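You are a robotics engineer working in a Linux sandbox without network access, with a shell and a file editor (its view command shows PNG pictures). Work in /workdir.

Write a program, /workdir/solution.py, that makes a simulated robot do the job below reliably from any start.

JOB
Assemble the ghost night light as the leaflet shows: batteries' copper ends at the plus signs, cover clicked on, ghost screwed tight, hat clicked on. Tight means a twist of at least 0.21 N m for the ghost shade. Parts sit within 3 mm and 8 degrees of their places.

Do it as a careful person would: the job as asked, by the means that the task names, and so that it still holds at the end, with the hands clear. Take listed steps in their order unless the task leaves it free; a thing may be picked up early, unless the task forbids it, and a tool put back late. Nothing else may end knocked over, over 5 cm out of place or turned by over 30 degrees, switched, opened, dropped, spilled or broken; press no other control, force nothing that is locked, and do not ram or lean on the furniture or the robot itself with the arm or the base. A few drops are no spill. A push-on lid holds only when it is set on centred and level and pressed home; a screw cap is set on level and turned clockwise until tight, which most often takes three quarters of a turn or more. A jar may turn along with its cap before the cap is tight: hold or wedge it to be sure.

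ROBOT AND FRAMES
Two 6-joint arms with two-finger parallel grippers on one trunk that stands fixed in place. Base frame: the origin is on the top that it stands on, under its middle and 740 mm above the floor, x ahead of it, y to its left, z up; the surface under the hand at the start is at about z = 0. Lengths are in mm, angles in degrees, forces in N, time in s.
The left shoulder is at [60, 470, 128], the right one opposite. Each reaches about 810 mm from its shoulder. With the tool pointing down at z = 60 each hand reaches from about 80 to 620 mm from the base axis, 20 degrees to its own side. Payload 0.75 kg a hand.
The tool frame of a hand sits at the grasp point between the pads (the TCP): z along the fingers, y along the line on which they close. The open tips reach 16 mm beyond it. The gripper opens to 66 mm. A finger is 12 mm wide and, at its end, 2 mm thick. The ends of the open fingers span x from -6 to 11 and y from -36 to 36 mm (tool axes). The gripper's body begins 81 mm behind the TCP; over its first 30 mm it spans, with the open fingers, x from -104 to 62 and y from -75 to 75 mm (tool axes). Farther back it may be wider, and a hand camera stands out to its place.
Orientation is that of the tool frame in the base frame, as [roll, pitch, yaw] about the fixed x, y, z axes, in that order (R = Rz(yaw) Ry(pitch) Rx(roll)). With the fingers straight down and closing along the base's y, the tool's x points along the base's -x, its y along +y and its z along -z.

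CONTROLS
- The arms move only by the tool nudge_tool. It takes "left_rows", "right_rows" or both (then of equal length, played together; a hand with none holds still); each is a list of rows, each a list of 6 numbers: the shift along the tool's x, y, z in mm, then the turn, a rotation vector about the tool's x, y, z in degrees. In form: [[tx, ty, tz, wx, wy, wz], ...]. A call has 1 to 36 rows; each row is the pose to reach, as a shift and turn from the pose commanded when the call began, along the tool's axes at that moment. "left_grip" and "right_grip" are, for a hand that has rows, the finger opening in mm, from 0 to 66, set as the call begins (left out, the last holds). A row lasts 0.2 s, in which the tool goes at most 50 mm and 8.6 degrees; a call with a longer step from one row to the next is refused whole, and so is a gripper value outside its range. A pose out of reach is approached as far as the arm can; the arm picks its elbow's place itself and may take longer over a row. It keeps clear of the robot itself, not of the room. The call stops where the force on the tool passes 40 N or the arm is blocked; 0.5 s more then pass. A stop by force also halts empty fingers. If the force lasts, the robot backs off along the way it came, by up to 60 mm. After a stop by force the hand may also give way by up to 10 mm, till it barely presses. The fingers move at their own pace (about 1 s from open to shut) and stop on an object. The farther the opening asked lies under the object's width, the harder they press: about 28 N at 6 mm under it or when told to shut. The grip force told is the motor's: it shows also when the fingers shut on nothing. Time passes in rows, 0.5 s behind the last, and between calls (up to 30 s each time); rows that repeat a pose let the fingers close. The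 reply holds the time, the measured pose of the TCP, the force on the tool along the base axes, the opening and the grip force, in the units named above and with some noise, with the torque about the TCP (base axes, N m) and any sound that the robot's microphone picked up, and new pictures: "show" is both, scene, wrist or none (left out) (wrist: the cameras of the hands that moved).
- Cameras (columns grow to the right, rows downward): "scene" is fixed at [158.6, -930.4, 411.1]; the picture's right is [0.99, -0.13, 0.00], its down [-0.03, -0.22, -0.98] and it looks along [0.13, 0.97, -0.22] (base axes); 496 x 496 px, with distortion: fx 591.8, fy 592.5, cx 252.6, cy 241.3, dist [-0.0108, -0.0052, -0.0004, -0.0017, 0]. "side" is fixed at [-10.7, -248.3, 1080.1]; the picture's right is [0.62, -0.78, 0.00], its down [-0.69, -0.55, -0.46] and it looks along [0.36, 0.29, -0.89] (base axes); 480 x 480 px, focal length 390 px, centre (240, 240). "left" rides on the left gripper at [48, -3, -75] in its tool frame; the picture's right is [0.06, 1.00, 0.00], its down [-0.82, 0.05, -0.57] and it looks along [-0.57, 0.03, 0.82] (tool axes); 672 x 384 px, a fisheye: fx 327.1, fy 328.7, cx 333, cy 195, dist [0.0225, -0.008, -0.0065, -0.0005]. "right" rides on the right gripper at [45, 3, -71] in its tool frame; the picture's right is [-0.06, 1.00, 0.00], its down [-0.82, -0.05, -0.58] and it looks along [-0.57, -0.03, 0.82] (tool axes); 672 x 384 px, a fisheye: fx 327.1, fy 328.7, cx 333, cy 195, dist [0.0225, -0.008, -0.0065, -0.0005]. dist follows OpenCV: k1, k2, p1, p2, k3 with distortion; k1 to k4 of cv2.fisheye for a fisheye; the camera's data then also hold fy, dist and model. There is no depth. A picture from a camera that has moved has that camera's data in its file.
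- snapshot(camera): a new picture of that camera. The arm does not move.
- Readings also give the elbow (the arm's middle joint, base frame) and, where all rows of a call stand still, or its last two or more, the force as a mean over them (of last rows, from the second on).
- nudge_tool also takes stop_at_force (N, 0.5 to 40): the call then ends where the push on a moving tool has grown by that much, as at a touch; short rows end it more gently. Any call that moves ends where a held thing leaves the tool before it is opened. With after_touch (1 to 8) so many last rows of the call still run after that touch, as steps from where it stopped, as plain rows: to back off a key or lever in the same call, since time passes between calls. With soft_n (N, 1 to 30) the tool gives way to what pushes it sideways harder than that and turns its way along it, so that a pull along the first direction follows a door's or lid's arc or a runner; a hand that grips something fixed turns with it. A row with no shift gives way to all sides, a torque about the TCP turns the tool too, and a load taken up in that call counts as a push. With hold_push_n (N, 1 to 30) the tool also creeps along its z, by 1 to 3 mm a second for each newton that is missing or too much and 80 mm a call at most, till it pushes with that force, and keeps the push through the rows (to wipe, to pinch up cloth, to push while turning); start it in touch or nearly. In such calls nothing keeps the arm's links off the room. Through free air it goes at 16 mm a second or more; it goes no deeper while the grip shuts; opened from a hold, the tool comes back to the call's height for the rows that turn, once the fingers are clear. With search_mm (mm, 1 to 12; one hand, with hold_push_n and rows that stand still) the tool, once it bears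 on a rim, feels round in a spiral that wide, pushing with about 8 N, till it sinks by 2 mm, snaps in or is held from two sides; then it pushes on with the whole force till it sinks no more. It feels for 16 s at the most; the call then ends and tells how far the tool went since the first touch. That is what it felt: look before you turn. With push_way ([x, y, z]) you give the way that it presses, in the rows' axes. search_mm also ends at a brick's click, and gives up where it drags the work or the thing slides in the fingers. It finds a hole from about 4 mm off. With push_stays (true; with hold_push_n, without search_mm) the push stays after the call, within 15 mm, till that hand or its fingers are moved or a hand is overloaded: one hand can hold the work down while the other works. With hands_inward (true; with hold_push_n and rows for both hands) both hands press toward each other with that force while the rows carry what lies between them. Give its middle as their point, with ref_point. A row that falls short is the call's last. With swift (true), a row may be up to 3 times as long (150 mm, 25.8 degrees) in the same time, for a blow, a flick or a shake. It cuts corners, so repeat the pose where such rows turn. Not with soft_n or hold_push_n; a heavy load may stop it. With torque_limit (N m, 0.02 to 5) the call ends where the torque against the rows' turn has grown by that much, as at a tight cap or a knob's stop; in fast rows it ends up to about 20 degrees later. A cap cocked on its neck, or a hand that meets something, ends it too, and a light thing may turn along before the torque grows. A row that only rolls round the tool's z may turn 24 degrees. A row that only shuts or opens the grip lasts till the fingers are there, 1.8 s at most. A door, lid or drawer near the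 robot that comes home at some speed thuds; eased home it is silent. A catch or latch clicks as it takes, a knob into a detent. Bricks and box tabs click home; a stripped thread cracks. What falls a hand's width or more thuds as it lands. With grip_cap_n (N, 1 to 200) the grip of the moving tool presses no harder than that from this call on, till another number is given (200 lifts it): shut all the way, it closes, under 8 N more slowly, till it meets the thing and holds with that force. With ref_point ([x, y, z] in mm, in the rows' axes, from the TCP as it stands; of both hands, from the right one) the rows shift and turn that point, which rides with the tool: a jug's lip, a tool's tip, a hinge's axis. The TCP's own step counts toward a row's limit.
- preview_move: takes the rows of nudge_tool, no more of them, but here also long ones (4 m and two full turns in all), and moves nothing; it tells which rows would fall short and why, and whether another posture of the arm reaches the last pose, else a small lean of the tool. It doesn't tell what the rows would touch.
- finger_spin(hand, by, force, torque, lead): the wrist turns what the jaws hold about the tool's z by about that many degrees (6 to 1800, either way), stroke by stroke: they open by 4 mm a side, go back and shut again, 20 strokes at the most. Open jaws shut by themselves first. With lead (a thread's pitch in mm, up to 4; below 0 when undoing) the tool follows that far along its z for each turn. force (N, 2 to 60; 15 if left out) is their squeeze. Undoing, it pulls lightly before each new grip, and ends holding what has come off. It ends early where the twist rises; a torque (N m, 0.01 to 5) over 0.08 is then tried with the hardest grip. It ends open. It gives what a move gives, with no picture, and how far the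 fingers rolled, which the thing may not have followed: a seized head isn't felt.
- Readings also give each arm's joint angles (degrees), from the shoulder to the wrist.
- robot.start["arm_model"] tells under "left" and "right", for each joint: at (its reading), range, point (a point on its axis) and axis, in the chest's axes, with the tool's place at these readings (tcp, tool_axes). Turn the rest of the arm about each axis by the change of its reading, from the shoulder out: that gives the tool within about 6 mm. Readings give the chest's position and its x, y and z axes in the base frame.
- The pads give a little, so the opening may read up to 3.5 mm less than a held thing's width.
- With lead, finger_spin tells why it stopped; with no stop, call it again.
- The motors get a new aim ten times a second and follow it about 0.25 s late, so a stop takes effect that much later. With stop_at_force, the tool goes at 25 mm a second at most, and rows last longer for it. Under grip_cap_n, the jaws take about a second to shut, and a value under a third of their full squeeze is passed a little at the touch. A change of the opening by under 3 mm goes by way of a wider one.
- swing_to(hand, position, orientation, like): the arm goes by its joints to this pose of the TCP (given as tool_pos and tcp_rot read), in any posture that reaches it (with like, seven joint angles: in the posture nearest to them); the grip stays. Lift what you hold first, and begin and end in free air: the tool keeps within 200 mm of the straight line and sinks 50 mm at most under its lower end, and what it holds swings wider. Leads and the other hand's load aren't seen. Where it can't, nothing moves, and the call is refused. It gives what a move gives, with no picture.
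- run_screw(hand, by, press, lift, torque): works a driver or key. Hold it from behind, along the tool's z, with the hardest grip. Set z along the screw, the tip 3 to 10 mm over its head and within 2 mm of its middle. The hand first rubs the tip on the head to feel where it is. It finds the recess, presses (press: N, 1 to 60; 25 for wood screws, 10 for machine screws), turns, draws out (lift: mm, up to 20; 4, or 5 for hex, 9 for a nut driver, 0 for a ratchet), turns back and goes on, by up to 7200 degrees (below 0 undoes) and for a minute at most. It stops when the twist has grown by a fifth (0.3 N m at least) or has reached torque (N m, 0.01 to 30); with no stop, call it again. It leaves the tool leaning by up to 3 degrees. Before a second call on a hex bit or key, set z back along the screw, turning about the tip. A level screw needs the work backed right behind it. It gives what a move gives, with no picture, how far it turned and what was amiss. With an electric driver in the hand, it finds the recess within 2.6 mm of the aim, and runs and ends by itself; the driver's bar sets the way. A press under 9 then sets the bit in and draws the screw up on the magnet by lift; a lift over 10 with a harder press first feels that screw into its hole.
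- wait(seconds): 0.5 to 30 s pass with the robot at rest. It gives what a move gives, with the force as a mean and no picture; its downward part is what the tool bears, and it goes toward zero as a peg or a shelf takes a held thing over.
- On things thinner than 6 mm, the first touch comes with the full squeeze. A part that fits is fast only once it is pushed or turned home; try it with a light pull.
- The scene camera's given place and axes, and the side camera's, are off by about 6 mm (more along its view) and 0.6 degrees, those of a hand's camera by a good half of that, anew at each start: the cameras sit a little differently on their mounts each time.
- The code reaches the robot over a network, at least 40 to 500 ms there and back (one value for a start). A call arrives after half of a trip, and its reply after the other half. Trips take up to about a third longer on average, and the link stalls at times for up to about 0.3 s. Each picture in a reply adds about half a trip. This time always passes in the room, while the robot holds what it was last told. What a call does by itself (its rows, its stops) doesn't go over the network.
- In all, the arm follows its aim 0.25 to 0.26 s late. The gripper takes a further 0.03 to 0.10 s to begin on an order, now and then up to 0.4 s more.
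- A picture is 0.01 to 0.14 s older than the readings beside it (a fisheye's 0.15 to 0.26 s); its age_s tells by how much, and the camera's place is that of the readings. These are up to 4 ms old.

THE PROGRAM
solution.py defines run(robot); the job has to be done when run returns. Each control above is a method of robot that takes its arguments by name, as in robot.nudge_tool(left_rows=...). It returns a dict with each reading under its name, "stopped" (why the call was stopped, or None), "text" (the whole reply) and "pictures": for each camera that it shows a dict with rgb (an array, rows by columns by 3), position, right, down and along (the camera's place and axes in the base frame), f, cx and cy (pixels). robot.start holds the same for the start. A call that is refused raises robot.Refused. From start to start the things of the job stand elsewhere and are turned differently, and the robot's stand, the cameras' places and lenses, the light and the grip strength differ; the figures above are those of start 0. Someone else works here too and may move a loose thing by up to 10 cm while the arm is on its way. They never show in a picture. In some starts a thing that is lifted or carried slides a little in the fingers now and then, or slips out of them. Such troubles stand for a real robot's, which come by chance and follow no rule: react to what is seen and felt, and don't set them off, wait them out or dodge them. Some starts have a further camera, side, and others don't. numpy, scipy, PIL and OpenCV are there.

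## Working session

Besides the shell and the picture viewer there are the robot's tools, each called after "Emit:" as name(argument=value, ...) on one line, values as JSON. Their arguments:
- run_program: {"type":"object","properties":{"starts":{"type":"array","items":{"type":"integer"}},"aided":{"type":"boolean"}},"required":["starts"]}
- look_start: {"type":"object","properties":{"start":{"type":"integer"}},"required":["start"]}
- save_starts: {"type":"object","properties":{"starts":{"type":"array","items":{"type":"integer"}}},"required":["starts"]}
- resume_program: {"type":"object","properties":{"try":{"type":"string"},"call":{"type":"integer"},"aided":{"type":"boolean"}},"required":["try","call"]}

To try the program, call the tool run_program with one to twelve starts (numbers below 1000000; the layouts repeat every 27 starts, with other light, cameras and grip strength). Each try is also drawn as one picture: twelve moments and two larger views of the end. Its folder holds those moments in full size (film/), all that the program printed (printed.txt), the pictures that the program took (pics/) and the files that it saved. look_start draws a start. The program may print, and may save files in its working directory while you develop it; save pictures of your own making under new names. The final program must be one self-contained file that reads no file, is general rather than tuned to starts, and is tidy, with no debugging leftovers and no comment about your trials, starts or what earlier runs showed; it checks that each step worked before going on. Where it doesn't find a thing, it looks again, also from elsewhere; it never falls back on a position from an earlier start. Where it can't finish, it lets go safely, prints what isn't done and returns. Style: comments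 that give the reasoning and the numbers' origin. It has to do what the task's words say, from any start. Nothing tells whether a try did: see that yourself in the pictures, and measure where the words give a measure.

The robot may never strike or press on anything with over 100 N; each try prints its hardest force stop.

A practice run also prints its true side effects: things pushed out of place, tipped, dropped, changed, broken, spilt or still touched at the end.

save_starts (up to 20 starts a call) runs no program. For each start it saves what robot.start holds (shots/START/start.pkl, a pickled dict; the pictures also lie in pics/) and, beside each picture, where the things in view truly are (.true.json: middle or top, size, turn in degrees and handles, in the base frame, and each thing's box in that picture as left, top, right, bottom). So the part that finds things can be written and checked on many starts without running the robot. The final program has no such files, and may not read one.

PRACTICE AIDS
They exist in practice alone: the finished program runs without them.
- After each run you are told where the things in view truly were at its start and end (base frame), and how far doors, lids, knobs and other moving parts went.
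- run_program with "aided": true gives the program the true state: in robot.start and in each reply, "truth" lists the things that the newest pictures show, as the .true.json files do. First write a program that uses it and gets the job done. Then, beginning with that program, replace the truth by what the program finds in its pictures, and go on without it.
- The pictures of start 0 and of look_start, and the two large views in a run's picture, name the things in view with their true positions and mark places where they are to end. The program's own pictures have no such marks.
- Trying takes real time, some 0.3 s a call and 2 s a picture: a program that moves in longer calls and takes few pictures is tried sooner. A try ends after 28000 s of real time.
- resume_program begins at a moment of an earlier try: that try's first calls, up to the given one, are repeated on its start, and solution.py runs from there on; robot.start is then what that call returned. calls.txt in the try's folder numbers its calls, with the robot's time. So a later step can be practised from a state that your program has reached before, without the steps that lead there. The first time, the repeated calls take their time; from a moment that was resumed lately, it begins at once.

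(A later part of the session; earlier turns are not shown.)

```bash
cd /workdir && ls && wc -l src/* dev/*.py
```

```text
dev
pics
py
runs
shots
solution.py
src
src_old
start0
    72 src/10_geometry.py
   106 src/20_shapes.py
    97 src/25_models.py
   188 src/30_picture.py
   121 src/40_kin.py
   153 src/50_hand.py
    88 src/60_parts.py
   160 src/65_bench.py
    52 src/68_grasp.py
   267 src/70_job.py
    15 dev/calib5.py
    48 dev/cam.py
    27 dev/fingerfit.py
    19 dev/gr.py
    15 dev/jac.py
    22 dev/kin.py
    10 dev/lp.py
    13 dev/mont.py
    84 dev/off.py
    11 dev/runpics.py
    43 dev/shapefit.py
  1304 dev/sol.py
    22 dev/srch.py
     2 dev/state.py
    13 dev/summ.py
    24 dev/t.py
    57 dev/trace.py
    24 dev/tri.py
    11 dev/views.py
    25 dev/x1.py
    23 dev/x2.py
    21 dev/x3.py
    55 dev/x4.py
    13 dev/x5.py
    21 dev/x6.py
    28 dev/x7.py
    49 dev/x8.py
    21 dev/x9.py
    31 dev/xlib.py
    10 dev/y1.py
     5 dev/y2.py
    14 dev/y3.py
  3384 total
```

```bash
cd /workdir && cat src/10_geometry.py src/20_shapes.py src/25_models.py
```

```text
import cv2
import numpy as np
from scipy.spatial.transform import Rotation

# ------------------------------------------------------------------ geometry
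# Poses are 4 x 4 matrices in mm. A "step" is six numbers: a shift in mm and a
# rotation vector in degrees.

X, Y, Z = np.eye(3)
DEG = np.pi / 180
inv = np.linalg.inv
norm = np.linalg.norm


def first(pair):
    return pair[0]


def shift(*xyz):
    pose = np.eye(4)
    pose[:3, 3] = np.hstack(xyz)
    return pose


def turn(vector):
    pose = np.eye(4)
    pose[:3, :3] = cv2.Rodrigues(np.asarray(vector, float) * DEG)[0]
    return pose


def from_step(step):
    return shift(step[:3]) @ turn(step[3:])


def to_step(pose):
    return np.r_[pose[:3, 3], Rotation.from_matrix(pose[:3, :3]).as_rotvec(degrees=True)]


def carry(pose, points):
    return np.asarray(points, float) @ pose[:3, :3].T + pose[:3, 3]


def gap(goal, pose):
    """The step, along the outer axes, that takes pose to goal."""
    return np.r_[goal[:3, 3] - pose[:3, 3], to_step(goal @ inv(pose))[3:]]


def moved(pose, step):
    """The pose after such a step; it turns about its own origin."""
    return shift(pose[:3, 3] + step[:3]) @ turn(step[3:]) @ shift(-pose[:3, 3]) @ pose


def raised(pose, height):
    return shift(0, 0, height) @ pose


def tilt_of(pose):
    return np.arccos(np.clip(pose[2, 2], -1, 1)) / DEG


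def bearing(vector):
    return np.arctan2(vector[1], vector[0]) / DEG


def unit(vectors):
    return vectors / (norm(vectors, axis=-1, keepdims=True) + 1e-12)


def wrapped(angle, period=360):
    return (angle + period / 2) % period - period / 2


# -------------------------------------------------------------------- shapes
# A thing is a stack of convex layers. Each layer has a colour, and each colour
# a mix of log R, G, B that is higher inside the layer than round it. Differences
# of logarithms don't depend on the lamp's strength or the camera's colour cast.

CONTRASTS = {
    "dark": (-0.33, -0.33, -0.33),
    "hollow": (-0.33, -0.33, -0.33),
    "purple": (0.35, -0.8, 0.45),
    "wood": (0.7, 0.0, -0.7),
    "orange": (0.7, 0.0, -0.7),
    "green": (-0.55, 0.8, -0.35),
    "mark": (0.0, 1.0, -0.3),
    "white": (0.6, 0.25, 0.15),
}
COLOURS = list(CONTRASTS)
# Shaded white is darker than the table and lit white is brighter: either sign counts.
EITHER_WAY = COLOURS.index("white")


def ring(radius, z, count=48):
    angle = np.arange(count) * 2 * np.pi / count
    return np.c_[radius * np.cos(angle), radius * np.sin(angle), np.full(count, z)]


def lathe(*profile):
    return np.vstack([ring(radius, z) for radius, z in profile])


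def slab(half_x, half_y, *heights, chamfer=0.0, at=(0, 0)):
    corners = {(half_x - chamfer, half_y), (half_x, half_y - chamfer)}
    return np.array([(at[0] + sx * x, at[1] + sy * y, z) for x, y in sorted(corners)
                     for sx in (-1, 1) for sy in (-1, 1) for z in heights], float)


class Layer:
    """A convex piece. Its outline is sampled `count` times, or at its own points if
    count is None; `keep` picks the samples that really show as edges."""

    def __init__(self, points, colour, count, keep=None):
        self.points, self.colour, self.count, self.keep = points, colour, count, keep


class Shape:
    """Layers in the order in which they hide one another, the top one last."""

    def __init__(self, *layers, side_by_side=False):
        self.layers, self.side_by_side = layers, side_by_side
        self.points = np.vstack([layer.points for layer in layers])
        self.middle = (self.points.min(0) + self.points.max(0)) / 2

    def rims(self, eye):
        """Each layer with its silhouette's corners, anticlockwise as seen from eye,
        and the projection that was used for them."""
        along = unit(self.middle - eye)
        right = unit(np.cross(along, X if abs(along[0]) < 0.8 else Y))
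        axes = np.c_[right, np.cross(right, along), along]

        def flat(points):
            seen = (points - eye) @ axes
            return (seen[:, :2] / seen[:, 2:] * 300).astype(np.float32)

        layers = self.layers
        if self.side_by_side:
            joint = layers[0].points[:, 0].max()
            layers = layers if eye[0] > joint else layers[::-1]
        return [(layer, layer.points[cv2.convexHull(flat(layer.points), returnPoints=False)[:, 0]])
                for layer in layers], flat

    def outline(self, eye):
        """Edge points in sight from eye, their directions and their colours' numbers."""
        rims, flat = self.rims(eye)
        polygons = [flat(rim) for _, rim in rims]
        found = []
        for i, (layer, rim) in enumerate(rims):
            if layer.count is None:
                points = layer.points
                ways = np.roll(points, -1, 0) - np.roll(points, 1, 0)
            else:
                points, ways = along_polygon(rim, polygons[i], layer.count)
            keep = layer.keep(points, eye) if layer.keep else np.ones(len(points), bool)
            spots = flat(points)
            for j, (other, _) in enumerate(rims):
                if j > i or (j < i and other.colour == layer.colour and not layer.keep):
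                    keep &= depth_inside(polygons[j], spots) < -0.7
            found.append((points[keep], unit(ways[keep]), np.full(keep.sum(), COLOURS.index(layer.colour))))
        return [np.concatenate(column) for column in zip(*found)]


def along_polygon(corners, seen, count):
    """Points on a closed polygon, evenly spread over its length as seen."""
    sides = np.roll(corners, -1, 0) - corners
    lengths = norm(np.roll(seen, -1, 0) - seen, axis=1) + 1e-9
    ends = np.cumsum(lengths)
    at = (np.arange(count) + 0.5) / max(count, 1) * ends[-1]
    side = np.searchsorted(ends, at)
    return corners[side] + sides[side] * (1 - (ends[side] - at) / lengths[side])[:, None], sides[side]


def depth_inside(polygon, spots):
    """How far spots lie inside an anticlockwise convex polygon (below 0: outside)."""
    sides = unit(np.roll(polygon, -1, 0) - polygon)
    away = spots[:, None] - polygon
    return (sides[:, 0] * away[..., 1] - sides[:, 1] * away[..., 0]).min(1, initial=np.inf)


# The kit's sizes, in mm, measured in the hand camera's pictures.
BASE_TOP = 30.0
BED_X, SIGN_Y = 15.0, 37.6
BATTERY_RADIUS = 7.2
# Heights of the parts' origins in place. The ghost rests on the neck's thread, then runs down it.
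BATTERY_SEAT, COVER_SEAT, GHOST_LOOSE, GHOST_SEAT = 16.5, 26.0, 42.0, 34.0
HAT_ON_GHOST = 89.0
THREAD_PITCH = 4.0

FRAME = Layer(slab(57, 57, 0, 12.3), "wood", 72)


def base_shape(plus_ends=None):
    """The open base in its wooden frame. The beds run along y; plus_ends gives, for the
    bed at -x and the one at +x, the sign of y at the plus sign."""
    layers = [FRAME,
              Layer(slab(44, 44, 12, BASE_TOP, chamfer=6.1), "purple", 80, lambda p, eye: p[:, 2] > 14),
              Layer(slab(37.9, 31, BASE_TOP), "hollow", 56, far_wall_shows)]
    for x, end in zip((-BED_X, BED_X), plus_ends or ()):
        layers += [Layer(slab(1.4, 4.2, 30.6, at=(x, -end * SIGN_Y)), "mark", 10),
                   Layer(slab(1.4, 4.2, 30.6, at=(x, end * SIGN_Y)), "orange", 10),
                   Layer(slab(4.2, 1.4, 30.6, at=(x, end * SIGN_Y)), "orange", 10)]
    return Shape(*layers)


def far_wall_shows(points, eye):
    """The hollow is surely darker than the rim only where its wall faces the camera."""
    outward = np.trunc(points[:, :2] / (37.8, 30.9))
    return ((points[:, :2] - eye[:2]) * outward).sum(1) > 0.08 * eye[2]


class FingerEdges:
    """The straight edges of the fingers' silhouettes, in the tool's axes; y counts
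    outward from a pad. Triangulated from pictures at several openings."""

    LINES = [((-25.8, 6.77, -50.6), (-1.4, -0.1, 15.2), 24), ((-1.4, -0.1, 15.2), (7.7, -0.2, 14.9), 5),
             ((7.56, 1.61, 17.4), (18.32, 24.14, -35.6), 20)]
    middle = np.zeros(3)

    def __init__(self, opening):
        self.opening = opening

    def outline(self, eye):
        points, ways = [], []
        for side in (-1, 1):
            for start, end, count in self.LINES:
                start, end = (np.add(point, Y * self.opening / 2) * (1, side, 1) for point in (start, end))
                points.append(np.linspace(start, end, count + 4)[2:-2])
                ways.append(np.tile(unit(start - end) * side, (count, 1)))
        points = np.vstack(points)
        return points, np.vstack(ways), np.full(len(points), COLOURS.index("dark"))


BLADE = np.array([(-1.4, 0, 15.2), (7.7, 0, 15.2), (7.7, 2, 16), (18.3, 24, -35.6), (19.5, 5, -38.5),
                  (-25.8, 6.8, -50.6), (-30, 8, -63), (22, 8, -65), (20, 30, -61)])
KNUCKLE = np.array([(x, y, z) for x, z in ((18.5, -35.5), (23.5, -41.5), (27, -47.5), (26, -54), (20, -70), (0, -68))
                    for y in (7, 27.5)])


def finger_shapes(opening):
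    return [Shape(Layer((part + Y * opening / 2) * (1, side, 1), "dark", 0))
            for part in (BLADE, KNUCKLE) for side in (-1, 1)]


def battery_piece(start, end):
    # The colour fades into the gloss a little short of the true rim.
    return carry(turn(Y * 90), lathe((BATTERY_RADIUS - 0.35, start), (BATTERY_RADIUS - 0.35, end)))


def near_side(points, eye):
    return unit(points[:, :2]) @ unit(eye[:2]) > 0.45


# A battery lies along its x, the copper end toward +x. The other parts stand on their origin.
BATTERY_SHAPE = Shape(
    Layer(battery_piece(-25, 7.9), "green", 56), Layer(battery_piece(7.9, 23.5), "orange", 32),
    side_by_side=True)
COVER_SHAPE = Shape(
    Layer(slab(44, 44, 4, 8, chamfer=6.1), "dark", 90),
    Layer(lathe((20, 8), (20, 22)), "dark", 0),
    Layer(ring(9.6, 22.4), "green", 30))
CLOSED_SHAPE = Shape(
    FRAME, Layer(slab(44, 44, 12, BASE_TOP, chamfer=6.1), "purple", 0),
    *(Layer(layer.points + Z * COVER_SEAT, layer.colour, layer.count) for layer in COVER_SHAPE.layers))
HAT_SHAPE = Shape(
    Layer(lathe((25.9, 0), (25.9, 2.6)), "dark", 60),
    Layer(lathe((14.7, 2.6), (14.7, 9)), "orange", 30, near_side),
    Layer(lathe((13.2, 9), (0.6, 46.3)), "dark", 40))
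# The ghost's hem has nine flutes.
HEM = ring(30.9, 0, 72) * (1 + 0.05 * np.cos(np.arange(72) * np.pi / 4))[:, None]
GHOST_SHAPE = Shape(
    Layer(HEM, "white", None, near_side),
    Layer(lathe((27.6, 30), (26.8, 50), (25, 66), (23.7, 73.9), (22, 77.6), (19.9, 81), (17.2, 84.1),
                (14.2, 86.8), (7.5, 90.5)), "white", 80, lambda p, eye: p[:, 2] > 31),
    Layer(lathe((5, 89.7), (5, 95), (4, 96.5)), "white", 16, lambda p, eye: p[:, 2] > 0))
```

```bash
cd /workdir && cat src/30_picture.py src/40_kin.py
```

```text
# ------------------------------------------------------------------ pictures

class Fit:
    """A shape's pose in the camera's axes. `weight` is the inverse covariance of a step
    in the shape's own axes, `match` the share of its outline in sight that lies on an
    edge, `seen` the share in sight."""

    def __init__(self, pose, weight, match, seen):
        self.pose, self.weight, self.match, self.seen = pose, weight, match, seen


class Picture:
    """One picture of a hand's fisheye camera."""

    def __init__(self, data):
        self.focal = np.array([data["f"], data.get("fy", data["f"])])
        self.centre = np.array([data["cx"], data["cy"]]) + 0.4
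        self.bend = np.asarray(data["dist"], float)
        self.rgb = cv2.GaussianBlur(np.asarray(data["rgb"], np.float32), (0, 0), 0.6)
        # The added grey keeps the grain in deep shade from passing for edges.
        self.log = np.log(self.rgb + 20)
        self.height, self.width = self.log.shape[:2]
        rows, columns = np.indices((self.height, self.width))
        # The lens leaves the corners black from about 1.1 focal lengths out.
        self.hidden = np.hypot(columns - self.centre[0], rows - self.centre[1]) > 1.08 * self.focal[0]
        self.pose = None
        self._slopes, self._masks = {}, {}

    def _stretch(self, angle):
        return np.polyval(np.r_[self.bend[::-1], 1], angle ** 2)

    def pixels(self, points):
        off_axis = np.hypot(points[..., 0], points[..., 1]) + 1e-9
        angle = np.minimum(np.arctan2(off_axis, points[..., 2]), 1.45)
        return points[..., :2] * (angle * self._stretch(angle) / off_axis)[..., None] * self.focal + self.centre

    def rays(self, pixels):
        flat = (np.asarray(pixels, float) - self.centre) / self.focal
        angle = radius = norm(flat, axis=-1, keepdims=True) + 1e-12
        for _ in range(5):
            angle = radius / self._stretch(angle)
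        return np.concatenate([flat * np.sin(angle) / radius, np.cos(angle)], -1)

    def ground(self, pixels, height):
        """Where the rays of these pixels meet the level at that height."""
        rays = self.rays(pixels) @ self.pose[:3, :3].T
        return self.pose[:3, 3] + rays * (height - self.pose[2, 3]) / np.minimum(rays[..., 2:], -1e-3)

    def pixels_of(self, places):
        return self.pixels(carry(inv(self.pose), places))

    def value_at(self, image, pixels):
        column, row = np.moveaxis(np.rint(pixels).astype(int), -1, 0)
        return image[row.clip(0, self.height - 1), column.clip(0, self.width - 1)]

    def in_sight(self, pixels):
        inside = ((pixels > 2) & (pixels < (self.width - 3, self.height - 3))).all(-1)
        return inside & ~self.value_at(self.hidden, pixels)

    def paint(self, shape, pose):
        """For each pixel the number of the shape's colour there, else -1."""
        canvas = np.full((self.height, self.width), -1, np.int16)
        for layer, rim in shape.rims(inv(pose)[:3, 3])[0]:
            # Straight sides are curved in a fisheye, so they are drawn in pieces.
            pieces = np.linspace(rim, np.roll(rim, -1, 0), 8, endpoint=False, axis=1).reshape(-1, 3)
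            cv2.fillPoly(canvas, [np.rint(self.pixels(carry(pose, pieces))).astype(np.int32)],
                         COLOURS.index(layer.colour))
        return canvas

    def hide(self, shape, pose, margin=4):
        covered = (self.paint(shape, pose) >= 0).astype(np.uint8)
        self.hidden = self.hidden | (cv2.dilate(covered, np.ones((2 * margin + 1,) * 2, np.uint8)) > 0)

    def mask(self, colour):
        """Pixels that may be of that colour. The bounds lie between the parts' hues and
        those of the blue mat, the wood and the grey table, with room for a colour cast."""
        if not self._masks:
            red, green, blue = np.moveaxis(cv2.GaussianBlur(self.rgb, (0, 0), 0.7) + 4, -1, 0)
            light = np.percentile(green[~self.hidden], 75)
            self._masks = {
                "green": (green > 1.3 * red) & (green > 1.15 * blue),
                "orange": (red > 1.45 * green) & (green > 1.1 * blue),
                "wood": (red > 1.12 * green) & (red > 1.55 * blue),
                "purple": (blue > 1.25 * green) & (red > 1.05 * green),
                "dark": (green < 0.55 * light) & (red < 1.6 * green) & (green < 1.3 * red) & (blue < 1.4 * green),
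                "white": (green > 0.22 * light) & (red > 0.93 * green) & (red < 1.25 * green)
                & (blue > 0.8 * green) & (blue < 1.15 * green),
            }
        return self._masks.get(colour)

    def blobs(self, colour, least=6):
        """Middles and areas, in pixels, of the patches of a colour."""
        _, _, stats, middles = cv2.connectedComponentsWithStats((self.mask(colour) & ~self.hidden).astype(np.uint8))
        return [(middle, area) for middle, area in zip(middles[1:], stats[1:, cv2.CC_STAT_AREA]) if area >= least]

    def colour_match(self, shape, pose):
        """The least share, over the shape's colours, of pixels that have the colour they should."""
        canvas = self.paint(shape, pose)
        shares = []
        for colour in {layer.colour for layer in shape.layers}:
            area = cv2.erode((canvas == COLOURS.index(colour)).astype(np.uint8), np.ones((3, 3), np.uint8)) > 0
            area &= ~self.hidden
            if area.sum() >= 8 and self.mask(colour) is not None:
                shares.append(self.mask(colour)[area].mean())
        return min(shares, default=0.0)

    def _trace(self, shape, pose):
        points, ways, colours = shape.outline(inv(pose)[:3, 3])
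        pixels = self.pixels(carry(pose, points))
        along = unit(self.pixels(carry(pose, points + 0.1 * ways)) - pixels)
        return points, pixels, np.c_[along[:, 1], -along[:, 0]], colours

    def _slope(self, colour):
        if colour not in self._slopes:
            mix = cv2.GaussianBlur(self.log @ np.float32(CONTRASTS[COLOURS[colour]]), (0, 0), 1.2)
            # Taking off a wider blur leaves sharp edges and drops soft shadows.
            mix -= 0.8 * cv2.GaussianBlur(mix, (0, 0), 5)
            slope = (cv2.Sobel(mix, -1, 1, 0) + 1j * cv2.Sobel(mix, -1, 0, 1)) / 8
            slope[self.hidden] = slope[[0, -1]] = slope[:, [0, -1]] = 0
            self._slopes[colour] = slope
        return self._slopes[colour]

    def slide(self, shape, pose, reach):
        """Slide the outline over the picture by up to `reach` pixels. Gives the best
        score (0 to 1) and the pose that goes with it."""
        _, pixels, inward, colours = self._trace(shape, pose)
        span = np.arange(-(reach // 2), reach // 2 + 1) * 2
        offsets = np.stack(np.meshgrid(span, span), -1).reshape(-1, 2)
        score = np.zeros(len(offsets))
        for colour in set(colours):
            mine = colours == colour
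            slope = self.value_at(self._slope(colour), pixels[mine, None] + offsets)
            slope = slope * (inward[mine] @ (1, -1j)).astype(np.complex64)[:, None]
            across, full = (abs(slope.real), 0.012) if colour == EITHER_WAY else (slope.real, 0.035)
            score += np.clip((across - 1.5 * abs(slope.imag)) / full, 0, 1).sum(0)
        # Of equal scores, the nearest wins.
        best = np.argmax(score * (1 - 0.001 * norm(offsets, axis=1)))
        middle = carry(pose, shape.middle)
        ray = self.rays(self.pixels(middle) + offsets[best])
        return score[best] / max(len(pixels), 1), shift(ray * norm(middle) - middle) @ pose

    def _edges(self, pixels, inward, colours, reach):
        """For each outline point, how far inward its edge lies and whether there is one."""
        steps = np.arange(-reach - 1.5, reach + 1.6, 0.5)
        profile = 0
        for aside in (-1.3, 0, 1.3):
            at = pixels[:, None] + steps[:, None] * inward[:, None] + aside * (inward[:, ::-1] * (-1, 1))[:, None]
            profile += cv2.remap(self.log, at.astype(np.float32), None, cv2.INTER_CUBIC,
                                 borderMode=cv2.BORDER_REPLICATE) / 3
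        rise, steps = profile[:, 4:] - profile[:, :-4], steps[2:-2]
        strength = np.einsum("nsc,nc->ns", rise, np.array(list(CONTRASTS.values()))[colours])
        either = colours == EITHER_WAY
        strength[either] = norm(rise[either], axis=2)
        before, here, after = strength[:, :-2], strength[:, 1:-1], strength[:, 2:]
        peaks = np.where((here >= before) & (here > after) & (here > 0.05), here, 0)
        best = np.arange(len(pixels)), np.argmax(peaks * np.exp(-(steps[1:-1] / reach) ** 2), 1)
        between = (before - after)[best] / (2 * (before - 2 * here + after)[best] - 1e-9)
        return steps[1:-1][best[1]] + 0.5 * between.clip(-1, 1), peaks[best] > 0

    def fit(self, shape, expected, spread, start=None, reaches=(8, 6, 4, 3, 2, 2), within=np.eye(4)):
        """Pull the shape's outline onto the picture's edges. The pose is known beforehand as
        `expected`, give or take the step `spread` of a frame in which the shape has the pose `within`."""
        pose = expected if start is None else start
        to_frame = np.kron(np.eye(2), within[:3, :3])
        to_frame[:3, 3:] = np.cross(within[:3, 3], within[:3, :3].T).T * DEG
        prior = to_frame.T @ np.diag(np.asarray(spread, float) ** -2) @ to_frame
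        for reach in reaches:
            points, pixels, inward, colours = self._trace(shape, pose)
            visible = self.in_sight(pixels)
            if visible.sum() < 8:
                return Fit(pose, np.zeros((6, 6)), 0.0, 0.0)
            distance, found = self._edges(pixels, inward, colours, reach)
            edges = pixels + distance[:, None] * inward
            points, inward, edges = (column[found & visible] for column in (points, inward, edges))
            for _ in range(4):
                pixels = self.pixels(carry(pose, points))
                miss = ((edges - pixels) * inward).sum(1)
                by_shift = np.stack([((self.pixels(carry(pose, points + 0.01 * axis)) - pixels) * inward).sum(1)
                                     for axis in (X, Y, Z)], 1) / 0.01
                rates = np.c_[by_shift, np.cross(points, by_shift) * DEG]
                # Cauchy weights; an edge counts as good to 0.7 px, as neighbours err alike.
                trust = 2 / (1 + (miss / (reach / 4)) ** 2)
                weight = rates.T @ (rates * trust[:, None])
                pull = rates.T @ (trust * miss) - prior @ to_step(inv(expected) @ pose)
                pose = pose @ from_step(np.linalg.solve(weight + prior, pull))
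        return Fit(pose, weight, (abs(miss) < 1.2).sum() / visible.sum(), visible.mean())


# ---------------------------------------------------------------- kinematics
# The links' lengths and the shoulder joint's zero are those of robot.start["arm_model"].

UPPER_ARM, FOREARM, HAND, SHOULDER_ZERO = 306.0, 300.0, 200.0, 11.23
SHOULDER = np.array([60.0, 470.0, 128.0])
JOINT_LOW = np.array([-175, -104, 2, -175, -105, -175])
JOINT_HIGH = np.array([175, 70, 178, 175, 126, 175])


def tool_pose(place, heading, lean=0.0):
    """Fingers down at a place, the camera looking toward `heading`; a lean above 0
    points the fingers that way too."""
    return shift(place) @ turn(Z * heading) @ turn(Y * (180 - lean))


def joints_for(pose):
    """The left arm's six angles for a pose of its tool, or None out of reach."""
    wrist = carry(pose, -HAND * Z) - SHOULDER
    reach = norm(wrist)
    if not 100 < reach < UPPER_ARM + FOREARM:
        return None
    upper = np.arccos(wrist[2] / reach) - np.arccos((UPPER_ARM**2 + reach**2 - FOREARM**2) / (2 * UPPER_ARM * reach))
    elbow = np.arccos((reach**2 - UPPER_ARM**2 - FOREARM**2) / (2 * UPPER_ARM * FOREARM))
    rest = inv(turn(Z * bearing(wrist)) @ turn(Y * (upper + elbow) / DEG)) @ pose
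    return np.array([-bearing(wrist), upper / DEG - SHOULDER_ZERO, elbow / DEG + SHOULDER_ZERO,
                     -bearing(rest[:, 2]), tilt_of(rest), -bearing(rest[2, :2] * (-1, 1))])


def reachable(pose):
    """Within the joints' ranges, and clear of the stretched elbow and the straight
    wrist, where the arm steers badly."""
    joints = joints_for(pose)
    return (joints is not None and (joints > JOINT_LOW + 7).all() and (joints < JOINT_HIGH - 7).all()
            and joints[2] > 34 and joints[4] > 15 and abs(joints[3]) < 80)


def within_reach(pose, stretch=585.0):
    """The pose, leaned about its TCP till the wrist is that near the shoulder. A row out of
    reach would shift the pose from which the next rows count."""
    axis = np.cross(unit((pose[:3, 3] - SHOULDER) * (1, 1, 0)), Z)
    for _ in range(120):
        if norm(carry(pose, -HAND * Z) - SHOULDER) <= stretch:
            break
        pose = moved(pose, np.r_[0, 0, 0, 0.5 * axis])
    return pose


class Calibration:
    """Where the tool truly is for a reading. Each link of the chain may be a little off
    (joint zeros, the foot's place and tilt, lengths); every sight of the night light's
    base, which stays where it is, tells more about by how much."""

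    # Index of the step's entry (0-2 shifts, 3-5 turns), nominal value, joint, its sign, spread.
    CHAIN = [(0, SHOULDER[0], 0, 0, 3.0), (1, SHOULDER[1], 0, 0, 3.0), (2, SHOULDER[2], 0, 0, 3.0),
             (3, 0, 0, 0, 0.4), (4, 0, 0, 0, 0.4), (5, 0, 0, -1, 0.7),
             (4, SHOULDER_ZERO, 1, 1, 0.6), (2, UPPER_ARM, 0, 0, 1.5),
             (4, -SHOULDER_ZERO, 2, 1, 0.6), (2, FOREARM, 0, 0, 1.5),
             (5, 0, 3, -1, 2.5), (4, 0, 4, 1, 2.5), (5, 0, 5, -1, 2.5), (2, HAND, 0, 0, 1.0),
             (0, 0, 0, 0, 0.6), (1, 0, 0, 0, 0.6), (3, 0, 0, 0, 0.2), (4, 0, 0, 0, 0.2)]
    SPREAD = np.array([link[4] for link in CHAIN] + [50, 50, 20])
    # What such a chain leaves unexplained, in mm and degrees.
    LEFT_OVER = np.diag(np.square([0.5, 0.5, 0.5, 0.15, 0.15, 0.15]))

    def __init__(self):
        self.errors = np.zeros(len(self.SPREAD))
        self.sights = []
        self.first_base = None

    @property
    def base(self):
        x, y, yaw = self.errors[-3:]
        return self.first_base @ shift(x, y, 0) @ turn(Z * yaw)

    def _frames(self, joints):
        frames = [np.eye(4)]
        for (entry, value, joint, sign, _), error in zip(self.CHAIN, self.errors):
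            frames.append(frames[-1] @ from_step(np.eye(6)[entry] * (value + sign * joints[joint] + error)))
        return frames[1:]

    def true(self, reading):
        joints = joints_for(reading)
        return reading if joints is None else self._frames(joints)[-1]

    def reading(self, true):
        guess = true
        for _ in range(3):
            guess = guess @ inv(self.true(guess)) @ true
        return guess

    def learn(self, reading, base_in_tool, weight):
        joints = joints_for(reading)
        if joints is None:
            return
        if self.first_base is None:
            self.first_base = level(self.true(reading) @ base_in_tool, 0)
        self.sights.append((joints, base_in_tool, inv(inv(weight + 1e-6 * np.eye(6)) + self.LEFT_OVER)))
        for _ in range(3 if len(self.sights) < 8 else 1):
            normal = np.diag(self.SPREAD ** -2.0)
            pull = -normal @ self.errors
            to_base = inv(self.base)
            for joints, seen, weight in self.sights:
                frames = to_base @ np.array(self._frames(joints))
                miss = to_step(frames[-1] @ seen)
                rates = np.zeros((6, len(self.errors)))
                for i, (frame, (entry, *_)) in enumerate(zip(frames, self.CHAIN)):
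                    axis = frame[:3, entry % 3]
                    rates[:, i] = np.r_[axis, 0, 0, 0] if entry < 3 else np.r_[np.cross(frame[:3, 3], axis) * DEG, axis]
                rates[(0, 1, 5), (-3, -2, -1)] = -1
                # Once there are enough sights, one that disagrees with the rest counts less.
                if len(self.sights) > 4:
                    weight = weight / np.sqrt(1 + miss @ weight @ miss / 20)
                normal += rates.T @ weight @ rates
                pull -= rates.T @ weight @ miss
            self.errors += np.linalg.solve(normal, pull)


def level(pose, height):
    """The upright pose at that height with the same place and yaw."""
    return shift(pose[:2, 3], height) @ turn(Z * bearing(pose[:, 0]))
```

```bash
cd /workdir && cat src/50_hand.py src/60_parts.py
```

```text
# ------------------------------------------------------------------ the hand

TIP = 16.0
WIDE_OPEN = 66.0


def read_pose(reply, side):
    pose = shift(reply[side + "_tool_pos"])
    pose[:3, :3] = Rotation.from_euler("xyz", reply[side + "_tcp_rot"], degrees=True).as_matrix()
    return pose


def camera_pose(data):
    pose = shift(data["position"])
    pose[:3, :3] = Rotation.from_matrix(np.c_[data["right"], data["down"], data["along"]]).as_matrix()
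    return pose


def between(start, end, pace, roll=None):
    """Poses from start to end, `pace` mm and 7.5 degrees apart at most (a row may turn 8.6).
    `roll` is roughly how far the tool turns about its z, which may be the long way round."""
    relative = inv(start) @ end
    spin = np.arctan2(relative[1, 0] - relative[0, 1], relative[0, 0] + relative[1, 1]) / DEG
    if roll is not None:
        spin = roll + wrapped(spin - roll)
    swing = to_step(relative @ turn(Z * -spin))
    count = int(max(norm(swing[:3]) / pace, np.hypot(norm(swing[3:]), spin) / 7.5)) + 1
    return [start @ from_step(swing * part) @ turn(Z * spin * part) for part in np.arange(1, count + 1) / count]


class Stopped(Exception):
    """The robot broke off a move: it met something, or lost what it held."""


class Hand:
    """The left hand with its camera. Its methods take true poses. Rows count from the
    pose last commanded, which no reply tells, so it is kept here as `aim`."""

    def __init__(self, robot):
        self.robot = robot
        self.calibration = Calibration()
        self.sounds = ""
        self.take(robot.start)
        self.aim = self.reading
        self.given_mount = inv(self.reading) @ camera_pose(robot.start["pictures"]["left"])
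        self.mount = self.given_mount
        self.mount_errors = []

    def take(self, reply):
        self.reply = reply
        self.reading = read_pose(reply, "left")
        self.opening = reply["left_grip_width"]
        self.push = reply["left_ft_force"][2]
        self.sounds += " " + reply.get("heard", "")
        return reply

    @property
    def pose(self):
        return self.calibration.true(self.reading)

    @property
    def lag(self):
        """How far the tool stays above its aim."""
        return self.reading[2, 3] - self.aim[2, 3]

    def look(self, at_fingers=False):
        """A picture with its true pose. The camera sits some mm off its given place on the
        hand; the fingers' edges, while nothing is near them, tell where."""
        data = self.robot.snapshot(camera="left")["pictures"]["left"]
        self.reading = camera_pose(data) @ inv(self.given_mount)
        picture = Picture(data)
        if at_fingers:
            edges, expected = FingerEdges(self.opening), inv(self.given_mount)
            fit = picture.fit(edges, expected, (4, 4, 4, 0.2, 0.2, 0.2), picture.slide(edges, expected, 40)[1],
                              (20, 14, 10, 6, 4, 2, 2))
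            if fit.match > 0.6:
                self.mount_errors.append(gap(inv(fit.pose), self.given_mount))
                self.mount = moved(self.given_mount, np.median(self.mount_errors, 0))
        picture.reading, picture.pose = self.reading, self.pose @ self.mount
        for shape in finger_shapes(self.opening):
            picture.hide(shape, inv(self.mount))
        return picture

    def send(self, aims, grip=None, **options):
        """Command these poses, a row each."""
        if grip is not None:
            options["left_grip"] = float(np.clip(grip, 0, WIDE_OPEN))
        for start in range(0, len(aims), 36):
            part = aims[start:start + 36]
            rows = [to_step(inv(self.aim) @ aim).tolist() for aim in part]
            if self.take(self.robot.nudge_tool(left_rows=rows, **options))["stopped"]:
                self.aim = self.reading
                raise Stopped(self.reply["stopped"])
            self.aim = part[-1]
            options.pop("left_grip", None)

    def travel(self, *poses, pace=35.0, **options):
        """Pass through poses. Two rows at rest at the end let the arm catch up."""
        aims = [self.aim]
        for pose in poses:
            goal = within_reach(self.calibration.reading(within_reach(pose)), 594)
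            ends = joints_for(aims[-1]), joints_for(goal)
            roll = None if any(end is None for end in ends) else (ends[1] - ends[0]) @ (1, 0, 0, -0.5, 0, -1)
            aims += between(aims[-1], goal, pace, roll)
        self.send(aims[1:] + aims[-1:] * 2, **options)

    def nudge(self, step, pace=8.0, **options):
        """Move the aim by a step along the base's axes, so that the joints' lag carries over."""
        aims = between(self.aim, within_reach(moved(self.aim, np.asarray(step, float)), 594), pace)
        self.send(aims + aims[-1:], **options)

    def approach(self, goal, **options):
        self.nudge(gap(goal, self.pose), **options)

    def miss(self, goal, point):
        return gap(goal @ shift(point), self.pose @ shift(point))

    def steering(self, goal, point):
        """The step that brings a point of the tool plumb over where goal has it. The big joints stick
        and then jump by 1 to 2 mm, so the last bit is made by swinging the hand about its wrist."""
        miss = self.miss(goal, point) * (1, 1, 0, 1, 1, 1)
        if norm(miss[:2]) > 3 or norm(miss[3:5]) > 1.5:
            return gap(goal, self.pose) * (1, 1, 0, 1, 1, 1)
        arm = self.aim[:3, 2] * HAND
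        swing = np.cross(arm, miss[:3]) / (HAND * (HAND + point[2]))
        return np.r_[np.cross(swing, arm), swing / DEG + Z * miss[5]]

    def align(self, goal, within, point=Z * 10):
        for _ in range(4):
            miss = self.miss(goal, point)
            if norm(miss[:2]) < within and abs(miss[5]) < 2:
                return
            self.nudge(self.steering(goal, point))

    def roll(self, angle, pace, lead=0.0, **options):
        """Turn about the tool's z, clockwise as seen from above, going in by `lead` mm a turn."""
        angles = np.linspace(0, angle, int(np.ceil(abs(angle) / pace)) + 1)[1:]
        self.send([self.aim @ shift(0, 0, lead * part / 360) @ turn(Z * part) for part in angles], **options)

    def grip(self, opening, **options):
        """Set the fingers; they take up to 1.4 s."""
        self.send([self.aim] * 5, grip=opening, **options)
        return self.opening


def park_right_arm(robot):
    """The job takes one hand; the other goes to its own side if it stands over the work."""
    start = read_pose(robot.start, "right")
    if start[1, 3] > -300:
        poses = between(start, tool_pose((320, -420, 240), 0), 45)
        robot.nudge_tool(right_rows=[to_step(inv(start) @ pose).tolist() for pose in poses[:36]])


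# ----------------------------------------------------------------- the parts

class Kind:
    """A kind of thing. `seed` is the colour by which it is first spotted, with that patch's
    area in mm2; `yaws` are the turns to try, within the shape's symmetry; `rest` is the height of
    its origin on the table; `spread` how far a true pose may be from a good guess."""

    def __init__(self, name, shape, seed, yaws, rest, spread, grip_height=0.0, width=0.0, openings=()):
        self.name, self.shape, self.seed, self.rest, self.spread = name, shape, seed, rest, spread
        self.lies = [raised(turn(Z * yaw), rest) for yaw in yaws]
        self.grip_height, self.width, self.openings = grip_height, width, openings
        self.top = shape.points[:, 2].max()


# The grip heights put the fingertips 5 mm under a battery's axis, 2 mm over the cover's plate
# and the hat's brim, and on the ghost's straight wall. Widths are as the gripper reads them.
BASE = Kind("base", base_shape(), ("purple", 7000), range(0, 180, 10), 0, (15, 15, 15, 4, 4, 8))
BATTERY = Kind("battery", BATTERY_SHAPE, ("green", 450), range(0, 360, 15), BATTERY_RADIUS, (8, 8, 1.5, 0.01, 3, 10),
               11, 13.2, (32, 23))
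COVER = Kind("cover", COVER_SHAPE, ("green", 260), range(0, 90, 9), 0, (8, 8, 3, 2, 2, 10), 26, 39.6, (58,))
GHOST = Kind("ghost", GHOST_SHAPE, None, (0, 13, 27), 0, (8, 8, 1.5, 0.4, 0.4, 10), 64, 51.7, (66,))
HAT = Kind("hat", HAT_SHAPE, None, (0,), 0, (8, 8, 2, 1, 1, 0.01), 20.5, 26.6, (46,))


def on_bench(place):
    """In front of the robot and within the left arm's stretch."""
    return place[0] > 20 and 120 < norm(place[:2] - SHOULDER[:2]) < 760


def spot(picture, shape, guess, reach, spread, **options):
    """The shape's true pose if it shows within `reach` pixels of a guess, else None. Things in
    plain sight match by 0.7 or more, an empty place by 0.5 at most."""
    expected = inv(picture.pose) @ guess
    fit = picture.fit(shape, expected, spread, picture.slide(shape, expected, reach)[1], **options)
    return picture.pose @ fit.pose if fit.match > 0.58 and fit.seen > 0.35 else None


def search(picture, kind, lies=None):
    """Every such thing that the picture seems to show, as (quality, pose), the surest first."""
    shape, to_camera, eye = kind.shape, inv(picture.pose), picture.pose[:3, 3]

    def laid(lie, point, pixel):
        point = carry(lie, point)
        return shift(picture.ground(pixel, point[2]) - point) @ lie

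    def slid(pose, reach):
        score, found = picture.slide(shape, to_camera @ pose, reach)
        return score, laid(pose, shape.middle, picture.pixels(carry(found, shape.middle)))

    if kind.seed:
        colour, area = kind.seed
        point = next(layer.points.mean(0) for layer in shape.layers if layer.colour == colour)
        pixels = [pixel for pixel, size in picture.blobs(colour)
                  if 0.1 < size * (norm(picture.ground(pixel, point[2]) - eye) / picture.focal[0]) ** 2 / area < 3]
    else:
        point = shape.middle
        pixels = np.mgrid[16:picture.width:40, 12:picture.height:40].reshape(2, -1).T
        pixels = pixels[picture.in_sight(pixels)]
    rough = []
    for pixel in pixels:
        guesses = [laid(lie, point, pixel) for lie in lies or kind.lies]
        if on_bench(guesses[0][:3, 3]) and norm(guesses[0][:3, 3] - eye) < 620:
            rough.append(max((slid(guess, 22) for guess in guesses), key=first))
    found = []
    for _, pose in sorted(rough, key=first, reverse=True)[:6]:
        fit = picture.fit(shape, to_camera @ slid(pose, 6)[1], kind.spread, reaches=(5, 4, 3, 2, 2))
        # Chance edges reach a quality of about 0.3, the things themselves 0.5 to 0.95.
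        quality = fit.match * picture.slide(shape, fit.pose, 0)[0]
        if quality > 0.38 and fit.seen > 0.5 and picture.colour_match(shape, fit.pose) > 0.05:
            found.append((quality, picture.pose @ fit.pose))
    return sorted(found, key=first, reverse=True)


def triangulated_battery(sightings):
    """A battery's pose from pairs of a camera's place and the pose seen from there. One picture
    tells only the directions to its ends well, as its glossy sides blur its size."""
    ends = []
    for end in (-25 * X, 25 * X):
        rays = unit(np.array([carry(pose, end) - eye for eye, pose in sightings]))
        across = np.eye(3) - rays[:, :, None] * rays[:, None]
        ends.append(np.linalg.solve(across.sum(0), sum(part @ eye for part, (eye, _) in zip(across, sightings))))
    middle, axis = np.mean(ends, 0), unit(ends[1] - ends[0])
    # Good to 1 mm and 2 degrees: within twice that, it lies flat on the table.
    if middle[2] < BATTERY_RADIUS + 2:
        middle[2], axis[2] = BATTERY_RADIUS, 0
    return shift(middle) @ turn(Z * bearing(axis)) @ turn(Y * -np.arcsin(axis[2]) / DEG)
```

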